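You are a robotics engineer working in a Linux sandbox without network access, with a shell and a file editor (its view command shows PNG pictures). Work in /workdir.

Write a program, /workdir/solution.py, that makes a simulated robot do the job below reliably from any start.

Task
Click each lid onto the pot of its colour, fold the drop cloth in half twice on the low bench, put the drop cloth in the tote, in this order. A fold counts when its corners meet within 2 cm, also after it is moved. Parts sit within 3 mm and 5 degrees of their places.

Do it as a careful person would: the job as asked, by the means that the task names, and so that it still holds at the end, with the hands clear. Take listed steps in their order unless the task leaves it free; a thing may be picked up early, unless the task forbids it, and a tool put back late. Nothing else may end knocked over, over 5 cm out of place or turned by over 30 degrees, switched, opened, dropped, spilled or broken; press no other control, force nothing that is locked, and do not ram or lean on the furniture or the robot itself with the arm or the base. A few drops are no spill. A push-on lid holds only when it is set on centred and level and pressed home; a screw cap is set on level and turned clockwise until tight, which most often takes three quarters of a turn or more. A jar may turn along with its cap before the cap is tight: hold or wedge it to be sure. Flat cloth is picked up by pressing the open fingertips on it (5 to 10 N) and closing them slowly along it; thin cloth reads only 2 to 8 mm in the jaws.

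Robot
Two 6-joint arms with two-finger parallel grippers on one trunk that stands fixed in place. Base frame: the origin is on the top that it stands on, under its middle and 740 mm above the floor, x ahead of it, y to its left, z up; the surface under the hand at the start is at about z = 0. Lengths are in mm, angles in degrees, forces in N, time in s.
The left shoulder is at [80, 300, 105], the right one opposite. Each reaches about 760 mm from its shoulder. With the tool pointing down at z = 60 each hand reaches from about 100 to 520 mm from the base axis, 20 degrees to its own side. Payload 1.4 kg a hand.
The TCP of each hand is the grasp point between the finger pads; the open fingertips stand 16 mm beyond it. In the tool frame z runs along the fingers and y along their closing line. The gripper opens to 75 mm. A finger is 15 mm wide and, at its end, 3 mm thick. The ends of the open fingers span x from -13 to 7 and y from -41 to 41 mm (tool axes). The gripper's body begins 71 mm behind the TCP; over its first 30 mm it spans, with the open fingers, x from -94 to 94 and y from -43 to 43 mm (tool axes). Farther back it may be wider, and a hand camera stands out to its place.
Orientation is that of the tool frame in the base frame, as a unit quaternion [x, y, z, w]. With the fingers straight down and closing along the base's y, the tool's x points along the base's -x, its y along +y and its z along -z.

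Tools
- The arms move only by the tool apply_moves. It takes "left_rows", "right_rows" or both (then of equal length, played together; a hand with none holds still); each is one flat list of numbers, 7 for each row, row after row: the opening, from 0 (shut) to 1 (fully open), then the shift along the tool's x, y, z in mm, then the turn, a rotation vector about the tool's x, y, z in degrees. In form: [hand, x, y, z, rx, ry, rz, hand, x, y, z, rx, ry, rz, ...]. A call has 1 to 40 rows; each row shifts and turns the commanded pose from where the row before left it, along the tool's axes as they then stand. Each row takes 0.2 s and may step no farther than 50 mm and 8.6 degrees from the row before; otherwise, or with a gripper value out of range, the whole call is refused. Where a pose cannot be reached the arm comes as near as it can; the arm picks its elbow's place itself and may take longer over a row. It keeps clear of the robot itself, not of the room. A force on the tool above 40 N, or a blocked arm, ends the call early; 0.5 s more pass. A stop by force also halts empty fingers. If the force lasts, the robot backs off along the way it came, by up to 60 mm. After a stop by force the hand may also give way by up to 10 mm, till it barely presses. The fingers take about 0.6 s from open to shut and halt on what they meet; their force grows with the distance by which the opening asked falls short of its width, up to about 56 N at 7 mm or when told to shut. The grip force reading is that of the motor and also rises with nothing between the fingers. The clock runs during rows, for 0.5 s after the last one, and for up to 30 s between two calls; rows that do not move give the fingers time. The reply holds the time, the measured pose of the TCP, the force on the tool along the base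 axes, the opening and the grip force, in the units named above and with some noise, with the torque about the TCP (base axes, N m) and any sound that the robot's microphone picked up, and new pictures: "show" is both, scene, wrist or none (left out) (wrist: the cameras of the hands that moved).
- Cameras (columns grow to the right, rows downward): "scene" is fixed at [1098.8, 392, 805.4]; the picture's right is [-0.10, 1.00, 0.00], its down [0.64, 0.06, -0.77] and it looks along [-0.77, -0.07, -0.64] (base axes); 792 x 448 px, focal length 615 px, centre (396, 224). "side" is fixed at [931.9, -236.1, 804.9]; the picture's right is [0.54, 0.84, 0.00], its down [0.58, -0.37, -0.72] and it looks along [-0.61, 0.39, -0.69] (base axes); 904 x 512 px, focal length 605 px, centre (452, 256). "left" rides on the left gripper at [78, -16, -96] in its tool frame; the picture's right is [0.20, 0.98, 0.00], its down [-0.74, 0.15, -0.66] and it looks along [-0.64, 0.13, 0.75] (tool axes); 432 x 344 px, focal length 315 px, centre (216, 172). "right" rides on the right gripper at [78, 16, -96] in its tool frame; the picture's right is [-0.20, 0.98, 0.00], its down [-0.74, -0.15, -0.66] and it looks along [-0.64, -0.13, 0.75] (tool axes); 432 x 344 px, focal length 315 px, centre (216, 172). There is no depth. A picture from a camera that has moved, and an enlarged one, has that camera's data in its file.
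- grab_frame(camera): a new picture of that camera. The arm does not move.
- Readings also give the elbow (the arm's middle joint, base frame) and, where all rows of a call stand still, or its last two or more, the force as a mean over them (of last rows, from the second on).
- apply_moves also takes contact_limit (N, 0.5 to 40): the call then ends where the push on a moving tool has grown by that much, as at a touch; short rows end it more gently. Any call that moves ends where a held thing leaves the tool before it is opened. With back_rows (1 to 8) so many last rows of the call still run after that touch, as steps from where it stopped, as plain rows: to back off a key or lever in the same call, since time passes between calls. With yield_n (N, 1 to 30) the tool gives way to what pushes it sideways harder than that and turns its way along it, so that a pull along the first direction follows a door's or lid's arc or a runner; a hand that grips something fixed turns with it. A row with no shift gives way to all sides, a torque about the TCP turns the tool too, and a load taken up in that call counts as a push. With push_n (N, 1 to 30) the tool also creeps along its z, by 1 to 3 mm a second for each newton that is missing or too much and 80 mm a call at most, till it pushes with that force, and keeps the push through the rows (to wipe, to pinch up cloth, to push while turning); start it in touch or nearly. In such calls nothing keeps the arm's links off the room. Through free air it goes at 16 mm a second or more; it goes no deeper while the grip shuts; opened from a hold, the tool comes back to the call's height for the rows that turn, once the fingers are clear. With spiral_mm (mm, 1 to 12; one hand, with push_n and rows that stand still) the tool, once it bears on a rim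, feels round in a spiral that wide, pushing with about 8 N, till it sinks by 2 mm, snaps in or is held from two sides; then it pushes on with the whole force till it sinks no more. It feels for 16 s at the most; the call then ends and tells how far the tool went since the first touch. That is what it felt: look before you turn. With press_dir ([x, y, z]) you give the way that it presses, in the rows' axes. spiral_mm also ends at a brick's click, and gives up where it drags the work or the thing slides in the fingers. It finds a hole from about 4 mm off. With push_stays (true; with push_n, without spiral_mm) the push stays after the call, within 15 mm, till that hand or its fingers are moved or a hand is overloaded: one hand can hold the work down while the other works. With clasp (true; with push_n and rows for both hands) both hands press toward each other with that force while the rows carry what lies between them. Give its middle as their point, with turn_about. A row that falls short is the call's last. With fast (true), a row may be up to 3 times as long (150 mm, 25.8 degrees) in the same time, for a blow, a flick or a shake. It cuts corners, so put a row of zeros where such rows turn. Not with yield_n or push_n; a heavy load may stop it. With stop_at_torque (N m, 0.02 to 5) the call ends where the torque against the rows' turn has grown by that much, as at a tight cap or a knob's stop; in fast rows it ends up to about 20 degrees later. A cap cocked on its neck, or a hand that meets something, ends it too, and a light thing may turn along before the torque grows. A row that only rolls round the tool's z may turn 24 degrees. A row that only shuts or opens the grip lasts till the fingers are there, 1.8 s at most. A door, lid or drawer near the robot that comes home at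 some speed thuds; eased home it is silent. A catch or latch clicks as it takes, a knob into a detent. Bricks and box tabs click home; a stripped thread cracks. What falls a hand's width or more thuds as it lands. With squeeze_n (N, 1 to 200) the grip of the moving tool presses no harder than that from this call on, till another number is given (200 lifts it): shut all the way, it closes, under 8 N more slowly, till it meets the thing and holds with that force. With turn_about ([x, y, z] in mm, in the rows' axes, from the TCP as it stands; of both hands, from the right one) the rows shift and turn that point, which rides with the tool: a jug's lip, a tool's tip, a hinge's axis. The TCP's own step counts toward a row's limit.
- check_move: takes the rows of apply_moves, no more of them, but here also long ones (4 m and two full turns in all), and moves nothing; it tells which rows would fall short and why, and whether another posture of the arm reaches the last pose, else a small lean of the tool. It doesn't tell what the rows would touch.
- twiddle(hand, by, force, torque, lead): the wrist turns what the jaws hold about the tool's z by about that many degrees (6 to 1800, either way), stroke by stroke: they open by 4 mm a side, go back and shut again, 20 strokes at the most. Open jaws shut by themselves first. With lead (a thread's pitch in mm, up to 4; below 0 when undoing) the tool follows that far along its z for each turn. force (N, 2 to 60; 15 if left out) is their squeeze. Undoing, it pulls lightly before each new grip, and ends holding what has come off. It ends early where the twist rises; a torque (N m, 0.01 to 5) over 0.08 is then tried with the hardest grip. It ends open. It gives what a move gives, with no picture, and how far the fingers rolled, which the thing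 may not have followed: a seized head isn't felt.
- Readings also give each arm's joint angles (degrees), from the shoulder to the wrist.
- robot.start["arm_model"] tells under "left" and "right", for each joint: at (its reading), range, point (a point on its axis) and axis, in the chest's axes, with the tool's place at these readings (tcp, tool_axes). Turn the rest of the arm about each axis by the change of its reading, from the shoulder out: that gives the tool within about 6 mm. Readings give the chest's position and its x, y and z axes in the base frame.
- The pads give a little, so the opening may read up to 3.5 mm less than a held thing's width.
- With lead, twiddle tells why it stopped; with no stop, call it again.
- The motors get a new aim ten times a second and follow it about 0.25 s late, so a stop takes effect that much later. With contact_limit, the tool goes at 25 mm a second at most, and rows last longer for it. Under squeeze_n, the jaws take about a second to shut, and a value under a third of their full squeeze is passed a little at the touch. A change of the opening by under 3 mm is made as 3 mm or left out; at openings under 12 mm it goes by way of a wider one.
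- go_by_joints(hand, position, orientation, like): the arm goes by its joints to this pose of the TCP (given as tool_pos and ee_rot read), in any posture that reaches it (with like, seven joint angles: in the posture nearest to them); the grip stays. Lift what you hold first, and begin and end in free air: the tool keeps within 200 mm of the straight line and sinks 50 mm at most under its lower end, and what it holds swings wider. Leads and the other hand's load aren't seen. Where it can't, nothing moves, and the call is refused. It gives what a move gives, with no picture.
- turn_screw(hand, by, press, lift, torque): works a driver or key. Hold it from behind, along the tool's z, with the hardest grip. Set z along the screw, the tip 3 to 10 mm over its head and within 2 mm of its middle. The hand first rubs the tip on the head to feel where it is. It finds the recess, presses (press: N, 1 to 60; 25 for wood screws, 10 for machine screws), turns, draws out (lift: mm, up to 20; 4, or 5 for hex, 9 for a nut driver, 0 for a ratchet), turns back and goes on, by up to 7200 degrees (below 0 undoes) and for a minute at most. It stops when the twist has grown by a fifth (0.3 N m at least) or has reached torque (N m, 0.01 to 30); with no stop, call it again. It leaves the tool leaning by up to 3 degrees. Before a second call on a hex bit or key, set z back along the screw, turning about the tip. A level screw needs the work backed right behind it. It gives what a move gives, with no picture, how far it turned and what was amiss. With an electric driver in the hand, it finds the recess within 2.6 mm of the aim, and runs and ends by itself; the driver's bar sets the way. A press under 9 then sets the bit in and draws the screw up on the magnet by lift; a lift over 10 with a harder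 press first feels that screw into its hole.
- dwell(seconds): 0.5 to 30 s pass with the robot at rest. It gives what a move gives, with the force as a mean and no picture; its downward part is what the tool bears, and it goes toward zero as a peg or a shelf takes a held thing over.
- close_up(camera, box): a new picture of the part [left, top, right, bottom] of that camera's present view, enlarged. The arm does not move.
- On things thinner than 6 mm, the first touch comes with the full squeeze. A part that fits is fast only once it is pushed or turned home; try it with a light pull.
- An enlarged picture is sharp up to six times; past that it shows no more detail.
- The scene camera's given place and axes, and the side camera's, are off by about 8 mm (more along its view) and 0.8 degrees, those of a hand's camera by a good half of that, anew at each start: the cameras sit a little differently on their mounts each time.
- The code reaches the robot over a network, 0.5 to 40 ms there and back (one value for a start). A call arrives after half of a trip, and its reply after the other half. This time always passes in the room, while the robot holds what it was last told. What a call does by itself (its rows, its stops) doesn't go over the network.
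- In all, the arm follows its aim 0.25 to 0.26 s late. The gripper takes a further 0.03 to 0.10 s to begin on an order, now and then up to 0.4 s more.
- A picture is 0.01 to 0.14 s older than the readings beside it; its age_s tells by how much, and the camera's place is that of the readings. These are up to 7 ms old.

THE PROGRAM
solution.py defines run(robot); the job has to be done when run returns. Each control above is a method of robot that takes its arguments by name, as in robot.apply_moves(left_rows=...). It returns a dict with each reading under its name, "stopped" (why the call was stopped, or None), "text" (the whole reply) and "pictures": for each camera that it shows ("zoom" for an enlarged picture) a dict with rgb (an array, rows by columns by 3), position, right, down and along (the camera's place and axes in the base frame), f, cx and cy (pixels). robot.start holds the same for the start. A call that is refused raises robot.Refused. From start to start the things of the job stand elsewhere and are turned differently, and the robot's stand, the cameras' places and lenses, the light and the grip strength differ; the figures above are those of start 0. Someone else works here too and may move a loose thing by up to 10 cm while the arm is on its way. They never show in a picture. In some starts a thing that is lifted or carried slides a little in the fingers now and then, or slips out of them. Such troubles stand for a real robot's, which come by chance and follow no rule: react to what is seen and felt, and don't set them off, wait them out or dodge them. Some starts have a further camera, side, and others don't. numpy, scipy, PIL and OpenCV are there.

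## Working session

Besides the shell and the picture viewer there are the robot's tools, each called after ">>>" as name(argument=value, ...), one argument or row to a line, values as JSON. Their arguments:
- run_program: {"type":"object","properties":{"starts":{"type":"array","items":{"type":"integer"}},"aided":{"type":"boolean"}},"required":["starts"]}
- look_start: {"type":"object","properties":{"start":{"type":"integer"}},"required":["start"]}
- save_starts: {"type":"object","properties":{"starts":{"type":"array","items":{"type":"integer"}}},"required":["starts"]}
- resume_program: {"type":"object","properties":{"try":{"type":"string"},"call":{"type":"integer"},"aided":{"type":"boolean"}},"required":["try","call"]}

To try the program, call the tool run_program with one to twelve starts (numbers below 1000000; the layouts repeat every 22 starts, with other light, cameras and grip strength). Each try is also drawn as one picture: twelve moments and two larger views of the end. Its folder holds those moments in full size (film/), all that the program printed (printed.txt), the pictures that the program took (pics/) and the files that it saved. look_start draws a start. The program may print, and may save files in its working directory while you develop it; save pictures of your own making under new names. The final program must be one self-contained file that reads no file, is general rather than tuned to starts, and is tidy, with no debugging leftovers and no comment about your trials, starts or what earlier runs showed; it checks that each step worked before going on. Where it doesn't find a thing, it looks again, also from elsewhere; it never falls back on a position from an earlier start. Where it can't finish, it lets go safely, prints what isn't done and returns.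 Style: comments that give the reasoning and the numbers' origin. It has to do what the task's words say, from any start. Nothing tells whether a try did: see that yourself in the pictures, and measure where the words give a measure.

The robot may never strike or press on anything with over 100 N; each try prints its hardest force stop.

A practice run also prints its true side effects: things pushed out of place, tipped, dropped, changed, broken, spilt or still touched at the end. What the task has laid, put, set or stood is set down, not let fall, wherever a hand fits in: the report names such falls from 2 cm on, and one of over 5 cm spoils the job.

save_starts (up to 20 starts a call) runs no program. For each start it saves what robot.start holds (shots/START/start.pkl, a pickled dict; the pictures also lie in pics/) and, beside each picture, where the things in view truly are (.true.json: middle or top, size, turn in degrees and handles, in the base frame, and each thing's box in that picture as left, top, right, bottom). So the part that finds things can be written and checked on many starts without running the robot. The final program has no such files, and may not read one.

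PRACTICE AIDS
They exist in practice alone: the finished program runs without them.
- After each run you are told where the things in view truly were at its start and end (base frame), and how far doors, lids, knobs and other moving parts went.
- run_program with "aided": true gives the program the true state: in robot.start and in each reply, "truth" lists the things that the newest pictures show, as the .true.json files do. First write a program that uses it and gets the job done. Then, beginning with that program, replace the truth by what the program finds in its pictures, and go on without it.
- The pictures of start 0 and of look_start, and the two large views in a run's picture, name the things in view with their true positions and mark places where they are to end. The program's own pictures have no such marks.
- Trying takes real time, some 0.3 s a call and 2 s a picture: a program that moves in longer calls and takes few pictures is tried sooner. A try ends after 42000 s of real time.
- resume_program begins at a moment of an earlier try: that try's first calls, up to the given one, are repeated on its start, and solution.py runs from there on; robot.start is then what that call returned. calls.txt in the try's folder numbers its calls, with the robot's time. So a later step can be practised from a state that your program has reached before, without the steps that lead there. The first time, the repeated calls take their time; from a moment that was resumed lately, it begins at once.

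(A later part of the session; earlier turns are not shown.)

```bash
cd /workdir; cat src/f_hands.py src/g_chart.py
```

```text
# ----------------------------------------------------------------------------
# Handling cloth: where the fingertips go matters, the hand's attitude less
# ----------------------------------------------------------------------------

def posture(arm, tip, wish, seed, rounds=4):
    """Joint angles near the seed that bring the fingertips there, with the tool's axes as
    near to the wish as the joints' ranges let them be."""
    q = seed.copy()
    low, high = arm.ends(9 * DEG)
    high[2] = 45 * DEG  # bent further, the elbow brings the hand too near the arm's foot
    for _ in range(rounds):
        points, axes, tool = arm.chain(q)
        at = points[6] + tool @ TIP
        excess = np.clip(q, low, high) - q
        # Weights in mm per radian: attitude, joint ends, size of the step.
        slopes = np.vstack([np.cross(axes, at - points[:6]).T, 8 * axes.T,
                            np.diag(40.0 * (excess != 0)), 6 * np.eye(6)])
        misfit = np.r_[tip - at, 8 * to_rotvec(wish @ tool.T), 40 * excess, np.zeros(6)]
        step = np.linalg.lstsq(slopes, misfit, rcond=None)[0]
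        q += step / max(1, np.abs(step).max() / (4 * DEG))
    return q


def through(stops, count):
    """So many points on each leg of the way through these stops."""
    return np.vstack([np.linspace(a, b, count + 1)[1:] for a, b in zip(stops, stops[1:])])


def blend(start, end, shares):
    """Tool axes so far on the way from start to end."""
    return start @ from_rotvec(to_rotvec(start.swapaxes(-1, -2) @ end) * np.clip(shares, 0, 1)[:, None])


def yaw_of(tool):
    """The yaw of tool_axes."""
    return heading(tool[..., 1]) - np.pi / 2


def shortfall(value, wanted, least):
    """A cost that grows as a value falls below what is wanted; endless below the least."""
    return np.where(value < least, np.inf, np.maximum(wanted - value, 0))


class Layer:
    """Cloth that lies anywhere on the bench up to this height."""

    def __init__(self, height):
        self.height = height

    def distance(self, points):
        return points[..., 2] - self.height


class Drape:
    """Cloth that hangs from a hand."""

    def __init__(self, tip):
        self.tip = tip

    def distance(self, points):
        return post_distance(points, self.tip, 45, self.tip[2] - 20)


class Hands(LidFitter):
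    # -- planning -------------------------------------------------------------

    def from_front(self, points):
        """How far these places lie from the bench's front edge, 230 mm beyond the board's middle."""
        return self.board_pose[0][0] + 230 - points[..., 0]

    def from_tote(self, points):
        return box_distance(points, self.tote.place, heading(self.tote.axes[:, 0]), np.r_[Tote.HALF, 999])

    def room(self, points, overhang=0.0):
        """How far these places lie from all that stands on the bench, and from its front edge."""
        # The board is 310 by 170 mm. What stands on it keeps 15 mm from its edge.
        middle, yaw = self.board_pose
        above, points = points[..., 2] > 25, at_height(points, 0)
        gaps = [box_distance(points, middle, yaw, [155, 85, 999]) + 15 * above,
                self.from_tote(points), self.from_front(points) + overhang, points[..., 0] + 60,
                norm(points) - 60]
        gaps += [box_distance(points, at_height(arm.base, 0), 0, [45, 105, 999])
                 for arm in self.arms]
        gaps += [norm(points - at_height(lid.place, 0)) - Lid.RADIUS for lid in self.lids.values()]
        return np.min(gaps, 0)

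    def room_for_fingers(self, places, tools, opening):
        return np.minimum(*(self.room(places + side * (opening / 2 + 4) * tools[..., 1])
                            for side in (-1, 1)))

    @staticmethod
    def bulge(arm, tools, way, opening):
        """How far the hand stands out beyond its fingertips in this direction."""
        spheres = arm.hand_bulk(opening)
        return ((unit(way)[..., None, :] @ tools)[..., 0, :] @ (spheres[:, :3] - TIP).T
                + spheres[:, 3]).max(-1)

    def strain_aloft(self, arm, tips):
        """The cost of holding the fingertips at these places (N, 3) in the air."""
        leans = np.arange(0, 121, 12)
        tools = tool_axes(heading(tips - arm.base)[:, None] + 0 * leans, leans * DEG)
        q = arm.for_tip(tips[:, None], tools)
        cost = shortfall(arm.room_in_joints(q) / DEG, 20, 8) / 2 + leans / 60
        q = q[np.arange(len(q)), cost.argmin(1)]
        return (cost.min(1) + shortfall(self.clearance(arm, q, 0), 45, 15) / 10
                + shortfall(norm((tips - arm.base)[:, :2]), 270, 205) / 20
                + np.where(tips[:, 2] < 95, shortfall(self.from_tote(tips), 60, 25) / 8, 0))

    def strain_at_bench(self, arm, places, yaws, spread=30, both_ways=False, opening=50,
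                        fence=None, alone=False):
        """For each place the cost and the tool axes of the easiest way to touch it, facing
        within so many degrees of its yaw (or, both ways, of the opposite one). A fence is the
        way from there to where the other hand will be."""
        places, yaws = np.atleast_2d(places), np.atleast_1d(yaws)
        single = len(places) == 1
        off, back, lean = grid(np.arange(-spread, spread + 1, 5 if single else 15),
                               np.arange(1 + both_ways), np.arange(-20, 46, 5 if single else 10))
        tools = tool_axes(yaws[:, None] + (off + 180 * back) * DEG, lean * DEG + 0 * yaws[:, None])
        q = np.array([arm.for_tip(places[:, None] + up * UP, tools) for up in (0, 45)])
        cost = shortfall(arm.room_in_joints(q).min(0) / DEG, 14, 4)
        cost += np.abs(lean - 8) / 8 + np.abs(off) / 5 + 4 * back
        cost += shortfall(self.room_for_fingers(places[:, None], tools, opening), 25, 10) / 3
        if fence is not None:
            fence = np.atleast_2d(fence)[:, None]
            cost += shortfall(norm(fence) / 2 - self.bulge(arm, tools, fence, opening), 32, 20) / 2
        rows, best = np.arange(len(places))[:, None], np.argsort(cost)[:, :150 if single else 5]
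        q, cost = q[:, rows, best], cost[rows, best]
        cost += shortfall(self.clearance(arm, q[0], opening, touch=30), 25, 4) / 3
        if single and not alone:
            cost += shortfall(self.gap_between(arm, q).min(0), 35, 8) / 3
        return cost.min(1), tools[rows[:, 0], best[rows[:, 0], cost.argmin(1)]]

    def plan_touch(self, arm, place, yaw, **options):
        cost, tools = self.strain_at_bench(arm, place, yaw, **options)
        if np.isinf(cost[0]):
            raise Trouble(f"the cloth lies out of the {arm.name} hand's reach")
        return tools[0]

    # -- moving ---------------------------------------------------------------

    def tip_path(self, arm, tips, wish=None):
        """A joint path along these fingertip places. The attitude goes over to a new wish,
        and as the hand rises to fingers that point outward, which reach highest."""
        # The wrist cannot hold the hand up right in front of its own foot.
        out = (tips - arm.base) * [1, 1, 0]
        tips = tips + unit(out) * np.maximum(np.minimum(215, 120 + tips[:, 2] / 2) - norm(out), 0)[:, None]
        old, arm.wish = arm.wish, arm.wish if wish is None else wish
        lows = pose_line((UP, old), (UP, arm.wish), len(tips) + 1)[1][1:]
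        # Rolled so, the jaws lie flat in the plane of the hanging cloth.
        roll = -70 * DEG * np.sin(arm.hold.yaw) if arm.hold else 0.0
        highs = tool_axes(heading(tips - arm.base), 70 * DEG + 0 * tips[:, 2]) @ turn(2, roll)
        axes = blend(lows, highs, (tips[:, 2] - 130) / 380)
        path = [arm.q]
        for tip, wanted in zip(tips, blend(arm.pose[1], axes, np.arange(1, len(tips) + 1) / 20)):
            path.append(posture(arm, tip, wanted, path[-1]))
        place, tool = arm.forward(np.array(path[1:]))
        if norm(place + tool @ TIP - tips).max() > 40:
            raise Trouble(f"the {arm.name} arm cannot reach")

    def carry(self, ways, wishes=None, speed=150.0, rest=0, ease=(2, 3)):
        """Moves these arms' fingertips together through their stops."""
        paths = {arm: self.tip_path(arm, through([arm.tip, *stops], max(4, 48 // len(stops))),
                                    (wishes or {}).get(arm)) for arm, stops in ways.items()}
        arm = next(iter(paths))
        note('carry', {a.name: ways[a][-1] for a in ways}, 'gap', self.gap_between(arm, paths[arm], paths.get(self.other(arm))).min(), 'clear', [int(self.clearance(a, paths[a], touch=60).min()) for a in paths])
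        if not self.follow(paths, speed, rest, ease):
            raise Trouble(f"the cloth was not carried through: {self.stop}")

    def among(self, cloth, move):
        """Makes a free move that also keeps off the cloth."""
        things, self.things = self.things, self.things + cloth
        try:
            return move()
        finally:
            self.things = things

    def look_at(self, arm, target, yaw, cloth, distance=270):
        """A picture of a place from about that far, as steep as can be, facing about this way;
        None if the camera cannot get there."""
        off, lean, far = grid(np.arange(-90, 91, 15), np.arange(-25, 46, 10),
                              np.arange(220, 461, 40))
        tools, mount = tool_axes(yaw + off * DEG, lean * DEG), self.mounts[arm]
        sight = tools @ (mount.ray(mount.size * [0.5, 0.28]) @ mount.tool)
        q = arm.inverse(target - far[:, None] * sight - tools @ mount.mount[0], tools)
        cost = np.abs(off) / 12 + np.abs(far - distance) / 30 + 12 * (1 + sight[:, 2])
        cost += shortfall(arm.room_in_joints(q) / DEG, 12, 4)
        # Pots and tote, 62 mm high, should not stand in the line of sight.
        cost += shortfall(self.room(target + 62 * sight / sight[:, 2:]), 45, -np.inf) / 6

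        def go():
            free = np.flatnonzero(self.is_free(arm, q, 20))
            for k in free[np.argsort(cost[free])][:8]:
                path = self.route(arm, q[k])
                if path is not None and self.follow({arm: path}, 260):
                    return self.hand_shot(arm)
            return None

        return self.among(cloth, go)

    def squeeze_on(self, arm, place, tool, force=7.0):
        """From just above: presses the open fingertips on the cloth and shuts them slowly."""
        self.straight(arm, place + 7 * UP - tool @ TIP, tool, speed=50, rest=1)
        self.settle(arm, place + 6 * UP, 3, 3)
        self.dip(arm, arm.tip[2] - place[2])
        rest = arm.aim
        self.bear(arm, -force * UP, rest)
        note('pressed', arm.tip - place, self.reply[arm.name + '_force'], 'level', np.arcsin(arm.pose[1][2, 1]) / DEG)
        # The press reads 14 N at most. More means that a finger stands on something.
        if self.reply[arm.name + "_force"][2] > 18:
            self.bear(arm, 0 * UP, rest, 2)
            return False
        # Under squeeze_n the jaws shut slowly, and then keep squeezing as the cloth gives.
        # Rows that stand quite still would each wait for the fingers.
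        stir = np.outer(np.arange(8) % 2, np.eye(6)[5]) * 0.3 * DEG
        if not self.send({arm: arm.aim + stir}, {arm: np.zeros(8)}, squeeze_n=50):
            self.bear(arm, -force * UP, rest)
            self.send({arm: [arm.aim] * 2}, squeeze_n=50)
        self.bear(arm, 0 * UP, rest, 2)
        arm.wish = tool
        note('shut', arm.tip - place, arm.opening, arm.squeeze)
        return arm.opening >= 0.6  # empty jaws read 0, a single layer about 1.5 mm


# ----------------------------------------------------------------------------
# Seeing the cloth on the bench
# ----------------------------------------------------------------------------

HEM = 9.0  # a dark stitch line runs this far inside each edge


class Corner:
    """A corner of the cloth's outline; inward is the heading of its bisector. So much of each
    edge as blunt tells is missing next to the apex, where the tip is tucked under."""

    def __init__(self, place, inward, blunt=0.0):
        self.place, self.inward, self.blunt = at_height(place, 1.0), inward, blunt
        self.angle = 90 * DEG
        self.straight = 0.0  # the share of the worse edge that lies on a line
        self.hems = np.zeros(2)  # how dark the stitch lines are, right and left

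    def edge(self, side):
        """The way along the right (-1) or left (1) edge, and the way out over it."""
        way = self.inward + side * self.angle / 2
        return along(way), along(way + side * np.pi / 2)

    @property
    def square(self):
        return abs(self.angle - 90 * DEG) < 14 * DEG and self.straight > 0.6

    @property
    def hemmed(self):
        """Only a true corner that lies about flat shows the stitch line along both edges."""
        return self.hems.min() > 0.013

    @property
    def flat(self):
        return self.hemmed and 55 < self.angle / DEG < 117 and self.straight > 0.25

    @property
    def likely(self):
        """Worth a closer look; from afar the stitches are faint."""
        return self.flat or self.square and (self.hems.min() > 0.005 or self.hems.max() > 0.02)

    def __repr__(self):
        return '%s(%s in %.0f angle %.0f straight %.2f hems %s)' % ('Blunt' if self.blunt else 'Corner', self.place[:2], self.inward / DEG, self.angle / DEG, self.straight, self.hems * 100)


class Chart:
    """A square of the bench as seen from above, drawn from one picture."""

    def __init__(self, shot, centre, half, room, step=1.0, z=1.0):
        self.shot, self.step = shot, step
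        count = len(np.arange(-half, half + 1, step))
        self.places = square_round(centre, half, step, z).reshape(count, count, 3)
        # Things up to the pots' and the tote's height may stand in the line of sight.
        way = shot.place - self.places
        self.seen = shot.sees(self.places)
        for up in (0, 30, 62):
            self.seen &= room(self.places + way * up / way[..., 2:]) > 4
        blur = max(0.6, 0.5 * step / shot.mm_per_pixel(centre))
        rgb = cv2.GaussianBlur(shot.rgb.astype(np.float32), (0, 0), blur)
        red, self.light, blue = (np.log(shot.sample(rgb[..., c], self.places) + 6) for c in range(3))
        # Cloth that faces up is about 0.25 paler than the wood. The weight of red is the one
        # at which the warm sun and its shadows cancel.
        self.pale = blue - 0.75 * red
        self.pale -= self.level_of_wood()
        self.cloth = np.clip((self.pale - 0.05) / 0.12, 0, 1) * self.seen

    def level_of_wood(self):
        """A plane through the commonest low values; sheen and lens shade tilt it."""
        if self.seen.sum() < 200:
            return 0.0
        offsets = (self.places - self.places.mean((0, 1)))[..., :2] / 100
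        terms = np.dstack([offsets, np.ones(self.seen.shape)])
        level = np.percentile(self.pale[self.seen], 30)
        for _ in range(5):
            wood = self.seen & (np.abs(self.pale - level) < 0.08)
            a = terms[wood]
            level = terms @ np.linalg.solve(a.T @ a + np.diag([0.03, 0.03, 1e-6]) * (len(a) + 1),
                                            a.T @ self.pale[wood])
        return level

    def at(self, image, points):
        index = (np.asarray(points) - self.places[0, 0]) / self.step
        return map_coordinates(image, [index[..., 0], index[..., 1]], float, order=1)

    def corner_fits(self, places, headings, lengths):
        """How well right angles at these places, facing these ways, part cloth from wood. An
        edge counts as far as both its sides are in view; 12 mm of it give a fit of 0.7."""
        fits = []
        for way in headings:
            sides = []
            for side in (-1, 1):
                ahead, out = Corner(UP, way).edge(side)
                edge = places[:, None] + lengths[:, None] * ahead
                inner, outer = edge - 3.5 * out, edge + 4 * out
                seen = self.at(self.seen, inner) * self.at(self.seen, outer)
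                steps = (self.at(self.cloth, inner) - self.at(self.cloth, outer)) * seen
                beyond = places[:, None] + np.arange(-9, 4, 4)[:, None] * ahead + 4 * out
                sides.append(steps.sum(1) / (seen.sum(1) + 1.2) - 0.3 * self.at(self.cloth, beyond).mean(1))
            fits.append(np.minimum(*sides))
        return np.array(fits)

    def stack(self, expected, reach):
        """The outline's corner where several layers lie on each other, or None."""
        places = square_round(expected.place, reach, max(1.5, reach / 35), 1.0)
        headings = expected.inward + np.arange(-21, 22, 3) * DEG
        fits = self.corner_fits(places, headings, np.arange(7, 56, 4))
        way, k = np.nonzero(fits > fits.max() - 0.06)
        close = norm(places[k] - places[fits.max(0).argmax()]) < 12
        corner = Corner(places[k[close]].mean(0), headings[way[close]].mean())
        corner.hems = np.array([self.stitches(corner, side) for side in (-1, 1)])
        note('stack', fits.max(), corner, 'expected', expected.place)
        return corner if fits.max() > 0.5 else None

    def best_fits(self, apexes, headings, blunt):
        """The four best corners with their apex in this mask."""
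        every = max(1, round((2 + blunt / 20) / self.step))
        places = self.places[::every, ::every][apexes[::every, ::every]]
        fits = self.corner_fits(places, headings, blunt + np.arange(7, 40, 4))
        found = []
        while fits.size and fits.max() > 0.45 and len(found) < 4:
            way, k = np.unravel_index(fits.argmax(), fits.shape)
            found.append(self.refine(Corner(places[k], headings[way], blunt)))
            fits[:, norm(places - places[k]) < 22] = 0
        return found

    def corners(self, near, reach, inward, spread):
        """The corners within reach of a place that face about this way, the best first."""
        cloth = (self.cloth > 0.5).astype(np.uint8)
        rim = cv2.morphologyEx(cloth, cv2.MORPH_GRADIENT, np.ones((5, 5), np.uint8)) > 0
        outside = np.minimum(cv2.distanceTransform(1 - cloth, cv2.DIST_L2, 3), 99) * self.step
        within = self.seen & (norm((self.places - near)[..., :2]) < reach)
        headings = inward + np.arange(-spread, spread + DEG, 8 * DEG)
        found = self.best_fits(within & rim, headings, 0)
        for corner in self.best_fits(within & (outside > 4) & (outside < 24), headings, 22):
            corner.place += (self.at(outside, corner.place[None]) - 3) * along(corner.inward)
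            if corner.flat and corner.square and all(norm(corner.place - other.place) > 25
                                                     for other in found if other.flat):
                found.append(corner)
        return sorted(found, key=lambda c: (c.flat, c.square), reverse=True)

    def refine(self, corner):
        """Lays the corner's two edges on the steepest steps from cloth to wood."""
        lengths = corner.blunt + np.arange(5, 46, 1.5)
        for reach in (6, 3):
            steps = np.arange(-reach - 2, reach + 2.1, 0.5)
            lines, shares = [], []
            for side in (-1, 1):
                ahead, out = corner.edge(side)
                points = corner.place + lengths[:, None, None] * ahead + steps[:, None] * out
                pale = self.at(self.pale, points)
                drop = pale[:, :-6] - pale[:, 6:]
                found = steps[3:-3][drop.argmax(1)]
                seen = self.at(self.seen, points).min(1) > 0.9
                sharp = seen & (drop.max(1) > 0.06)
                weights, line = sharp.astype(float), np.zeros(2)
                terms = np.c_[np.ones(len(lengths)), lengths / 25]
                for _ in range(4):
                    weighted = terms.T * weights
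                    line = np.linalg.solve(weighted @ terms + 0.02 * np.eye(2), weighted @ found)
                    weights = sharp / (1 + (found - terms @ line) ** 2)
                shares.append((weights > 0.35).sum() / max(seen.sum(), 14))
                lines.append((corner.place + line[0] * out, unit(ahead + line[1] / 25 * out)))
            (a, right), (b, left) = lines
            shift = np.linalg.solve(np.c_[right[:2], -left[:2]], (b - a)[:2])[0]
            corner.place, corner.inward = a + shift * right, heading(right + left)
            corner.angle, corner.straight = np.arccos(right @ left), min(shares)
        corner.hems = np.array([self.stitches(corner, side) for side in (-1, 1)])
        return corner

    def stitches(self, corner, side):
        """How much darker than its two sides the best wavy line just inside an edge is."""
        ahead, out = corner.edge(side)
        points = (corner.place + (0.7 * corner.blunt + np.arange(13, 47, 1.5))[:, None, None] * ahead
                  - (HEM + np.arange(-5, 6.1, 0.5))[:, None] * out)
        apart = max(2.0, 2.2 * self.shot.mm_per_pixel(corner.place)) * out
        middle, *sides = (self.at(self.light, points + k * apart) for k in (0, -1, 1))
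        seen = self.at(self.seen, points).min(1) > 0.9
        # Clipped, so that a short, dark crease does not pass for a line.
        sums = np.zeros(points.shape[1])
        for darkness in np.clip(np.minimum(*sides) - middle, -0.02, 0.03)[seen]:
            sums = darkness + maximum_filter1d(sums, 3)
        return sums.max() / max(seen.sum(), 12)

    def disc(self, radius):
        return cv2.getStructuringElement(cv2.MORPH_ELLIPSE, (2 * round(radius / self.step) + 1,) * 2)

    def silhouette(self):
        """Where crumpled cloth hides the wood, and where that can be told. Its shaded sides
        are not pale, but sharp edges enclose them. The wood's grain runs along y."""
        smooth = cv2.GaussianBlur(self.pale, (0, 0), 1.5 / self.step)
        slope_x, slope_y = np.gradient(smooth, self.step)
        slope = np.hypot(0.5 * slope_x, slope_y)
        sure = cv2.erode(self.seen.astype(np.uint8), self.disc(5)) > 0
        grain = np.median(slope[sure]) if sure.any() else 0
        mask = sure & ((slope > max(0.012, 5 * grain)) | (smooth > 0.13))
        mask = cv2.morphologyEx(mask.astype(np.uint8), cv2.MORPH_CLOSE, self.disc(6))
        mask = cv2.erode(binary_fill_holes(mask).astype(np.uint8), self.disc(2))
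        return cv2.morphologyEx(mask, cv2.MORPH_OPEN, self.disc(4)), sure


def cloth_places(charts):
    """The largest patch that most of these charts show as cloth. What stands high above the
    bench falls on other places in each view, and is voted out."""
    masks, sure = np.array([chart.silhouette() for chart in charts]).swapaxes(0, 1)
    cloth = (masks & sure).sum(0) > 0.6 * sure.sum(0)
    labels = cv2.connectedComponents(cv2.dilate(cloth.astype(np.uint8), charts[0].disc(8)))[1]
    largest = np.bincount(labels[cloth], minlength=1).argmax()
    return charts[0].places[cloth & (labels == largest)]
```

```bash
cd /workdir; cat src/h_spread.py
```

```text
# ----------------------------------------------------------------------------
# Spreading the crumpled cloth: getting the two corners of a short edge in hand
# ----------------------------------------------------------------------------

LENGTH, WIDTH = 500.0, 350.0  # the cloth's sides
LONG, SHORT = LENGTH - 20, WIDTH - 20  # what is left of them between two pinches
DIAGONAL = np.hypot(LONG, SHORT)
# A hanging corner tucks itself under unless it is dragged from its first touch: the hands go
# 1.6 times as far ahead as they sink. These are the ends of their way: ahead of where the corner
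# comes to lie, and up from where it just touches the bench.
FLAP_WAY = ((-100, 32), (125, -108))
GENTLY = (3, 6)  # easing out over a whole swing of the cloth leaves it hanging still
ALOFT = 540.0  # held this high, a long edge hangs clear of the pots
# How a hand may face where only the hold matters.
ANY_SCOOP, ANY_NIP = {"spread": 45, "both_ways": True}, {"spread": 25, "both_ways": True}


class Pinch:
    """A way to pinch a corner. The middle of the open fingertips comes down at inset along its
    bisector; let go, the corner comes to lie at held from them."""

    def __init__(self, inset, opening, held, yaw=0.0, tilt=0.0):
        self.inset, self.opening, self.held, self.yaw, self.tilt = inset, opening, held, yaw, tilt

    def place(self, corner):
        return corner.place + self.inset * along(corner.inward)


def scoop(inset, yaw=0.0):
    """The fingertips stand on the bench to both sides of the corner. That gets all that lies
    there, but can crush a single corner for good."""
    return Pinch(inset, 2 * inset + 17, inset, yaw)


def nip(layers, side):
    """One fingertip stands on the cloth, 32 mm in and higher by its thickness; the other pushes
    the corner up to it. That brings the layers' corners together, and they drop flat again."""
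    return Pinch(11.5, 41, 24, side * 90 * DEG, layers * 2 * DEG)


class Hold:
    """How a hand has pinched a corner, relative to the corner's bisector. A pinch cannot turn
    over, so only one of the corner's edges can run to the other hand without a twist. The hold
    is fit if that one is known to be the short edge."""

    def __init__(self, arm, corner, pinch):
        self.neat, self.fit = corner.flat, False
        self.inset = np.array([pinch.held, (arm.tip - corner.place) @ along(corner.inward + np.pi / 2), 0])
        self.yaw = wrap(yaw_of(arm.pose[1]) - corner.inward)
        self.setbacks = 0


class Frames:
    """Places on the bench with a way ahead; across runs from the far arm's side to the near
    arm's. Indexing picks some of them."""

    def __init__(self, origin, yaw, side):
        self.origin, self.yaw, self.side = origin, yaw, side

    def __getitem__(self, index):
        return Frames(self.origin[index], self.yaw[index], self.side)

    def __call__(self, ahead, across=0.0, up=0.0):
        ahead, across, up = (np.asarray(length)[..., None] for length in (ahead, across, up))
        return (self.origin + ahead * along(self.yaw)
                + across * self.side * along(self.yaw + np.pi / 2) + up * UP)

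    def measure(self, place):
        """How far ahead and across a place lies."""
        return ((place - self.origin) @ turn(2, self.yaw))[:2] * [1, self.side]


def cheapest(frames, rough, finer, finest):
    """The frame with the least sum of three costs. Each thins out the field for the next,
    dearer one; the last takes it a thousand at a time."""
    total = rough(frames)
    frames, total = frames[np.isfinite(total)], total[np.isfinite(total)]
    total = total + finer(frames)
    order, least, best = np.argsort(total), np.inf, None
    for first in range(0, len(order), 1000):
        part = order[first:first + 1000]
        if total[part[0]] + 4 >= least:
            break
        costs = total[part] + finest(frames[part])
        if costs.min() < least:
            least, best = costs.min(), frames[part[costs.argmin()]]
    if not best:
        raise Trouble("the arms find no room for the cloth")
    note('frame', best.origin, best.yaw / DEG, 'cost', least)
    return best


def outermost(places, way):
    """The tip of a patch of cloth in this direction, taken as a corner."""
    tip = places[(places @ way).argmax()]
    near = places[norm(places - tip) < 35]
    return Corner(tip, heading(unit(near.mean(0) - tip) - 0.4 * way))


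class Spreader(Hands):
    # The cloth is worked on between board and tote. The arm next to that place is called the
    # near one; the far one only just gets there.
    @cached_property
    def middle(self):
        return at_height((self.board + self.tote.place) / 2, 0)

    @cached_property
    def near(self):
        return min(self.arms, key=lambda arm: norm(arm.base - self.middle))

    @property
    def far(self):
        return self.other(self.near)

    def look_for_tote(self):
        """Looks where the tote was seen, or else over the whole bench."""
        for anew in (not self.tote, True):
            around = densest(self.fixed_shots(), ("blue",), 90) if anew else self.tote.place
            self.among([Layer(100)], lambda: self.park(square_round(around, 150, 100, 30)))
            if self.find_tote(around):
                return
        raise Trouble("the tote is not in sight")

    def frames(self, yaws, step=20.0):
        x, y, yaw = grid(np.arange(130, 620, step), self.middle[1] + np.arange(-400, 401, step),
                         yaws * DEG)
        return Frames(np.c_[x, y, 0 * x], yaw, self.near.side)

    def chart(self, shot, centre, half=150, step=1.25):
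        keep(self, shot)
        return Chart(shot, at_height(centre, 0), half, self.room, step)

    def drapes(self, height):
        return [Layer(height)] + [Drape(arm.tip) for arm in self.arms if arm.hold]

    # -- taking hold and letting go -------------------------------------------

    def approach(self, arm, corner, pinch, **options):
        """Brings the open fingers over a corner. Gives their attitude and the close view."""
        place = pinch.place(corner)
        tool = self.plan_touch(arm, place, corner.inward + pinch.yaw, opening=pinch.opening, **options)
        self.set_jaws({arm: pinch.opening}, 2)
        hover = place + 42 * tool[:, 2] / tool[2, 2]  # back along the fingers, the corner stays in view
        self.among(self.drapes(35), lambda: self.travel(arm, arm.for_tip(hover, tool)))
        return tool, self.chart(self.hand_shot(arm), corner.place, 80, 0.75)

    def close_on(self, arm, corner, pinch, tool):
        note('pinch', arm.name, corner, 'yaw', yaw_of(tool) / DEG, 'lean', np.arccos(-tool[2, 2]) / DEG)
        place = pinch.place(corner)
        tool = from_rotvec(np.cross(along(corner.inward), UP) * pinch.tilt) @ tool
        if self.room_for_fingers(place, tool, arm.opening) > 8 and self.squeeze_on(arm, place, tool):
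            arm.hold = Hold(arm, corner, pinch)
        else:
            self.let_go([arm])
        return arm.hold is not None

    def take_end(self, arm, end):
        """Pinches an end of the cloth, whatever its shape; after a miss, farther in."""
        if end.flat and self.try_corner(arm, end):
            return
        for deeper in (0, 25):
            tool, chart = self.approach(arm, end, scoop(20), **ANY_SCOOP)
            seen = self.find_end(chart, end.place, end.inward, 30)
            if seen and (seen.flat or not end.flat):
                end = seen
            if deeper:
                end = Corner(end.place + deeper * along(end.inward), end.inward)
            if self.close_on(arm, end, scoop(20), tool):
                return
        raise Trouble("the fingers missed the cloth")

    def try_corner(self, arm, corner):
        """Nips a corner if it looks right from close by too. Gives it, or None."""
        pinch = nip(1, self.near.side * (1 if arm is self.near else -1))
        for _ in range(2):
            try:
                tool, chart = self.approach(arm, corner, pinch, **ANY_NIP)
            except Trouble as trouble:
                note('no approach', corner, trouble)
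                return None
            corners = chart.corners(corner.place, 30, corner.inward, 32 * DEG)
            note('close', corners)
            close = next((c for c in corners if c.flat or c.square and corner.flat), None)
            close = close or corner.flat and chart.stack(corner, 25)
            if not close:
                return None
            corner = close
            if self.close_on(arm, corner, pinch, tool):
                arm.hold.neat = True
                return corner
        return None

    def take_corner(self, arm, places, wanted=None):
        """Looks at these places in turn, and pinches the first flat corner that is wanted, or
        else another."""
        def candidates():
            others = []
            for place in places:
                self.set_jaws({arm: JAW})
                shot = self.look_at(arm, place, heading(place - arm.base), self.drapes(70), 300)
                corners = self.chart(shot, place, 180).corners(place, 160, 0, np.pi) if shot else []
                note('corners', arm.name, place, corners)
                for corner in corners:
                    if corner.likely and (not wanted or wanted(corner)):
                        yield corner
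                    elif corner.likely:
                        others.append(corner)
            yield from sorted(others, key=lambda corner: not corner.flat)

        tried = []
        for corner in candidates():
            if all(norm(corner.place - old.place) > 25 or corner.flat > old.flat for old in tried):
                tried.append(corner)
                taken = self.try_corner(arm, corner)
                if taken:
                    return taken
        return None

    def let_go(self, arms, height=110):
        self.set_jaws({arm: 45 for arm in arms})
        for arm in arms:
            arm.hold, arm.dropped = None, arm.tip
        self.carry({arm: [arm.tip + 15 * UP, at_height(arm.tip, max(arm.tip[2] + 20, height))]
                    for arm in arms}, speed=120)

    def put_down(self, arm):
        """Lowers what this hand holds onto free bench, and lets go."""
        other = self.other(arm)
        if not other.hold:
            self.among(self.drapes(100), lambda: self.park(at_height(arm.tip, 0)[None], [other]))
        places = self.frames(np.zeros(1)).origin
        cost = (norm(places - at_height(arm.tip, 0)) / 40
                + shortfall(self.room(places), 60 + arm.tip[2] / 4, 20) / 8)
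        for up in (50, min(arm.tip[2], 450)):
            cost += self.strain_aloft(arm, places + up * UP)
        if other.hold:
            cost += shortfall(norm((places - other.tip)[:, :2]), 280, 0) / 10
        for _ in range(3):
            place = places[cost.argmin()]
            cost += 20 * (norm(places - place) < 80)
            if arm.opening < 0.4 or arm.tip[2] < 70 and self.room(arm.tip) > 0:
                break
            with suppress(Trouble):
                high = max(arm.tip[2], 110)
                self.carry({arm: [at_height(arm.tip, high), at_height(place, high), place + 50 * UP]})
        with suppress(Trouble):
            self.let_go([arm])

    def regroup(self, last):
        """After a setback the better hold, if it is a true corner, is kept for the next attempt."""
        for arm in self.arms:
            if arm.opening < 0.4:
                arm.hold = None
        holders = [arm for arm in (self.near, self.far) if arm.hold]
        for arm in sorted(holders, key=lambda arm: (arm.hold.fit, arm.hold.neat)):
            arm.hold.setbacks += 1
            if last or self.other(arm).hold or not arm.hold.neat or arm.hold.setbacks > 2:
                self.put_down(arm)

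    # -- the cloth as it lies ---------------------------------------------------

    def find_cloth(self):
        """The places on the bench that the cloth covers."""
        field = square_round(self.middle, 300, 60, 0)
        self.among([Layer(100)], lambda: self.park(field[self.room(field) > 0]))
        shots = self.fixed_shots(box_corners(self.middle + 30 * UP, [300, 400, 30]))
        places = cloth_places([self.chart(shot, self.middle, 440, 3) for shot in shots])
        centre = places.mean(0) if len(places) > 200 else self.middle
        radial = heading(centre - self.near.base)
        self.set_jaws({self.near: JAW})
        shots += [self.look_at(self.near, centre, radial + off * DEG, [Layer(100)], 460)
                  for off in (-60, 60)]
        return cloth_places([self.chart(shot, centre, 340, 2.5) for shot in shots if shot])

    def ends_for(self, arm, places):
        """The ends of this patch of cloth that the hand can take, the best first, with their
        costs. A thin end that sticks out is likely a single layer close to a corner."""
        centre, options = places.mean(0), []
        for way in RING[::2]:
            end = outermost(places, way)
            place = end.place + 20 * along(end.inward)
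            # Behind the heap an end may be only its top; the end last held has led nowhere.
            cost = ((norm(places - end.place) < 70).sum() / 40 - norm(end.place - centre) / 20
                    + 3 * way @ unit(centre - arm.base) + shortfall(self.room(place), 40, 15)
                    + shortfall(norm(end.place - arm.dropped), 130, 0) / 3
                    + self.strain_at_bench(arm, place, end.inward, opening=60, **ANY_SCOOP)[0][0] / 4)
            options.append((cost, end))
        ends = []
        for cost, end in sorted(options, key=lambda option: option[0]):
            if cost < np.inf and all(norm(end.place - other.place) > 110 for _, other in ends):
                ends.append((cost, end))
        return ends

    def take_any_end(self):
        """A hand takes a flat corner, or else some end; the near hand if it can."""
        places = self.find_cloth()
        if len(places) < 400:
            raise Trouble("the cloth is not in sight")
        for arm in sorted(self.arms, key=lambda arm: norm(arm.base - places.mean(0)) - 60 * (arm is self.near)):
            ends = [end for _, end in self.ends_for(arm, places)]
            if ends:
                self.among([Layer(100)], lambda: self.park(places[::200], [self.other(arm)]))
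            if self.take_corner(arm, [end.place for end in ends[:4]]):
                return
            for end in ends[:3]:
                with suppress(Trouble):
                    return self.take_end(arm, self.look_for_end(arm, end, 40) or end)
        raise Trouble("no end of the cloth is to be had")

    def find_end(self, chart, near, inward, reach):
        """The cloth's end that points against this heading: a flat corner, or just its tip."""
        places = cloth_places([chart])
        places = places[norm(places - near) < reach + 35]
        if len(places) * chart.step ** 2 < 300:
            return None
        tip = outermost(places, -along(inward))
        flat = [c for c in chart.corners(tip.place, 100, inward, 96 * DEG) if c.flat]
        return min(flat, key=lambda corner: norm(corner.place - tip.place), default=tip)

    def look_for_end(self, arm, expected, reach):
        """Follows the cloth's end with the camera, till it is in the middle of the view."""
        self.set_jaws({arm: JAW})
        end, place = None, expected.place
        for _ in range(3):
            shot = self.look_at(arm, place, expected.inward, self.drapes(60), 300)
            end = shot and self.find_end(self.chart(shot, place, 190), place, expected.inward, reach)
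            if not end or norm(end.place - place) < 50 or norm(end.place - expected.place) > 150:
                break
            place = end.place
        return end

    # -- the tail: the lowest point of hanging cloth is at or near a corner -----

    def plan_tail(self, holder, taker, length):
        def lying(f):
            return sum(shortfall(self.room(f(ahead)), 80, least) for ahead, least
                       in ((-60, 10), (0, 45), (150, -20))) / 10

        def holding(f):
            return (self.strain_aloft(holder, f(-70, 0, length + 20))
                    + self.strain_aloft(holder, f(240, 0, length - 190))
                    + np.abs(wrap(f.yaw - heading(f(0) - taker.base))) / (15 * DEG)
                    + shortfall(-norm(f(0) - at_height(taker.base, 0)), -480, -580) / 10)

        def taking(f):
            return sum(self.strain_at_bench(taker, f(ahead), f.yaw)[0] for ahead in (-30, 60)) / 2

        return cheapest(self.frames(np.arange(-90, 91, 15)), lying, holding, taking)

    def take_tail(self, holder):
        """Hangs the cloth from one hand and drags its tail onto the bench for the other. Gives
        about how much cloth is between them."""
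        taker = self.other(holder)
        length = DIAGONAL - 40 if holder.hold.neat else 480 if holder.opening < 3.3 else 380
        for _ in range(3):
            frame = self.plan_tail(holder, taker, length)
            self.among(self.drapes(100), lambda: self.park(frame(0)[None], [taker]))
            self.carry({holder: [holder.tip + 50 * UP, frame(-70, 0, min(length + 100, 570))]}, speed=220)
            self.shake(np.cross(UP, unit(at_height(holder.tip - holder.base, 0))))
            self.carry({holder: [frame(-70, 0, length + 20)]}, rest=8)
            self.carry({holder: [frame(90, 0, length - 75), frame(240, 0, length - 190)]}, speed=130)
            end = self.look_for_end(taker, Corner(frame(0), frame.yaw), 150)
            # A tail that has not touched the bench shows beyond the hand, or not at all.
            ahead = (end.place - frame(0)) @ along(frame.yaw) if end else 170
            length = np.clip(length - min(ahead, 170), 280, DIAGONAL)
            note('tail', frame(0), end, 'ahead', ahead, 'length', length)
            if ahead < 110:
                with suppress(Trouble):
                    self.take_end(taker, end)
                    return length
        raise Trouble("the cloth's tail is not to be had")

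    # -- two hands ------------------------------------------------------------

    def stretch(self, least):
        """Takes the hands apart in the air till the cloth holds them back, and shakes it out.
        Gives their distance."""
        far, near = self.far, self.near
        # Between the arms, and ahead enough for both to be at ease.
        frame = Frames(np.array([380, near.side * (250 - least) / 3, ALOFT]), 0.0, near.side)
        goals = {far: frame(0), near: frame(0, least)}
        self.carry({arm: [arm.tip + 45 * UP * (arm.tip[2] < 400), goal] for arm, goal in goals.items()},
                   {arm: tool_axes(heading(goal - arm.base)) for arm, goal in goals.items()},
                   speed=200, rest=1)
        self.shake(along(0.0))
        span = norm(near.tip - far.tip)
        while span < DIAGONAL:
            self.carry({near: [near.tip + frame(0, 24) - frame(0)]}, speed=90, rest=1)
            gain, span = norm(near.tip - far.tip) - span, norm(near.tip - far.tip)
            if gain < 13:
                break
        self.carry({near: [near.tip + frame(0, -50) - frame(0)]})
        self.shake(along(0.0))
        return span

    def shake(self, way):
        """Swings the cloth to and fro near its own pace of about once a second. That throws
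        off a flap that hangs over the held edge."""
        beats, aims = np.array([1, 0, -1, 0] * 3 + [0] * 4), {}
        for arm in (arm for arm in self.arms if arm.hold):
            strokes = {0: np.zeros(6)}
            for beat in (1, -1):
                q = arm.q
                for reach in np.arange(1, 6) * 22:
                    farther = posture(arm, arm.tip + beat * reach * way, arm.pose[1], q)
                    if np.abs(farther - arm.q).max() > 28 * DEG or not self.is_free(arm, farther)[0]:
                        break
                    q = farther
                strokes[beat] = q - arm.q
            aims[arm] = [arm.aim + strokes[beat] for beat in beats]
            note('shake', arm.name, [int(norm(arm.forward(arm.q + strokes[b])[0] - arm.pose[0])) for b in (1, -1)])
        self.send(aims, fast=True)
        if any(arm.opening < 0.4 for arm in aims):
            raise Trouble("the cloth has slipped out")

    def plan_flap(self, taker, holds, inward):
        """The origin is where the corner comes to lie; inward is its bisector in the frame."""
        def lying(f):
            clear = sum(shortfall(self.room(f(*at)), wanted, least) for at, wanted, least in (
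                ((-90, 0), 40, 5), ((0, 0), 90, 45), ((80, -70), 40, -10), ((80, 70), 40, -10)))
            # Where it hangs at first, the cloth has to keep off the trunk and the arms' feet.
            line = np.linspace(*(across for across, _ in holds.values()), 3)
            return (clear + sum(shortfall(f(FLAP_WAY[0][0], at)[:, 0], 190, 110)
                                + shortfall(self.from_front(f(200, at)), 50, -np.inf) / 4 for at in line)) / 8

        def holding(f):
            return sum(self.strain_aloft(arm, f(ahead, across, max(up + rise, 50)))
                       for arm, (across, up) in holds.items() for ahead, rise in FLAP_WAY
                       ) + shortfall(-norm(f(0) - at_height(taker.base, 0)), -460, -580) / 12

        def taking(f):
            return sum(self.strain_at_bench(taker, f(*at), f.yaw + f.side * inward + np.pi / 2, 15, True, 41)[0]
                       for at in ((-30, 0), (45, 40), (45, -40))) / 3

        return cheapest(self.frames(np.arange(-40, 41, 10)), lying, holding, taking)

    def way_to_rest(self, arm, frame, across):
        """Lays the hand's end of the cloth down beyond the flap, if need be on pots or tote."""
        ahead, share, up = grid(np.arange(120, 301, 20), [1, 0.85, 0.7, 0.55], [50, 105, 140])
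        places = frame(ahead, share * across, up)
        cost = (self.strain_aloft(arm, places) + up / 30 + 10 * (1 - share)
                + np.abs(ahead - 110 - 0.5 * arm.tip[2]) / 25
                + shortfall(self.from_front(places), 60, -np.inf) / 8
                + np.where(up < 100, shortfall(self.room(places), 60, 30) / 8, 0))
        place = places[cost.argmin()]
        high = max(place[2], min(arm.tip[2], 105))
        stops = [at_height(place, high), place]
        return [at_height(arm.tip, high), *stops] if arm.tip[2] < high - 20 else stops

    def regrip(self, taker, holds, inward, wanted):
        """Drags a hanging corner onto the bench, where it lies flat; one hand lets go and takes
        it. holds: how far across and up from that corner each hand is."""
        frame = self.plan_flap(taker, holds, inward)
        (back, high), (ahead, low) = FLAP_WAY
        above = np.clip(ALOFT - max(up for _, up in holds.values()), high, high + 50)
        self.carry({arm: [frame(back, across, up + above)] for arm, (across, up) in holds.items()},
                   speed=200, rest=2, ease=GENTLY)
        see(self, 'hang')
        self.carry({arm: [frame(back + 1, across, up + high), frame(ahead, across, max(up + low, 50))]
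                    for arm, (across, up) in holds.items()}, speed=170)
        self.carry({arm: self.way_to_rest(arm, frame, across) for arm, (across, _) in holds.items()
                    if arm is taker or arm.tip[2] > 230})
        see(self, 'flaps')
        self.let_go([taker])
        toward = np.sign(holds[taker][0] - holds[self.other(taker)][0])
        places = [frame(-25), frame(80, -70 * toward), frame(0, 110 * toward), frame(-90, -50 * toward),
                  frame(60, 210 * toward)]
        corner = self.take_corner(taker, places, lambda corner: wanted(corner, frame))
        if not corner:
            raise Trouble("no corner of the cloth lies flat")
        note('landed', (corner.place - frame(0)) @ turn(2, frame.yaw), wanted(corner, frame))
        return wanted(corner, frame)

    def take_flap(self, taker, span, edge):
        """One hand takes the corner that a short edge joins to the other hand's. That edge hangs
        at right angles to a held long edge, else at the angle that the span leaves it. Raising
        the taker lifts the other corners off the bench, and brings the far hand nearer."""
        keeper, way = self.other(taker), 1 if taker is self.near else -1
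        if edge and span < LONG + 10:
            angle, tilt, length = 90 * DEG, 20 * DEG, SHORT - 11
        else:
            angle = np.arccos(np.clip(SHORT / (span + 30), SHORT / DIAGONAL, 0.77))
            tilt, length = (8 if taker is self.near else 20) * DEG, SHORT - 25  # a round ridge
        holds = {keeper: length * np.array([-way * np.cos(angle - tilt), np.sin(angle - tilt)])}
        holds[taker] = holds[keeper] + max(span - 25, 230) * np.array([way * np.cos(tilt), np.sin(tilt)])
        self.regrip(taker, holds, way * (angle - tilt - 45 * DEG), lambda corner, frame: (
            norm(corner.place - taker.dropped) > 110 and norm(corner.place - keeper.tip) < SHORT + 25))

    def take_lower_corner(self, taker, span):
        """A fit hand changes to the corner at the end of its long edge. Laid down, that one shows
        its other face, so the new hold is fit as well, and diagonal to the other hand's."""
        way, fit = 1 if taker is self.far else -1, taker.hold.fit
        holds = {taker: (0, LONG - 11), self.other(taker): (way * max(span - 15, 230), LONG - 11)}
        meant = self.regrip(taker, holds, way * 45 * DEG,
                            lambda corner, frame: norm(corner.place - frame(20)) < 130)
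        taker.hold.fit = fit and meant

    def take_short_edge(self):
        """From the cloth as it lies or is held to its hanging untwisted by a short edge. A hand
        that takes a short edge's other end is fit by that; the hand that waits is not changed."""
        far, near = self.far, self.near
        if not (far.hold or near.hold):
            self.take_any_end()
            see(self, 'end')
        least, fresh = 250, None
        if not (far.hold and near.hold):
            least = np.clip(self.take_tail(near if near.hold else far) - 130, 230, 450)
            see(self, 'tail %d' % least)
        for _ in range(7):
            span = self.stretch(least)
            short = span < SHORT + 50
            if short and fresh:
                fresh.hold.fit = True
            see(self, 'span %d' % span)
            fit = [arm for arm in (near, far) if arm.hold.fit]
            if short and len(fit) == 2:
                return
            if short:
                self.take_lower_corner(fit[0] if fit else near, span)
                fresh = None
            else:
                edge, fresh = fresh is not None, far if near.hold.fit else near
                self.take_flap(fresh, span, edge)
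            least = np.clip(norm(near.tip - far.tip) - 50, 250, 420)
        raise Trouble("the cloth does not open out")
```

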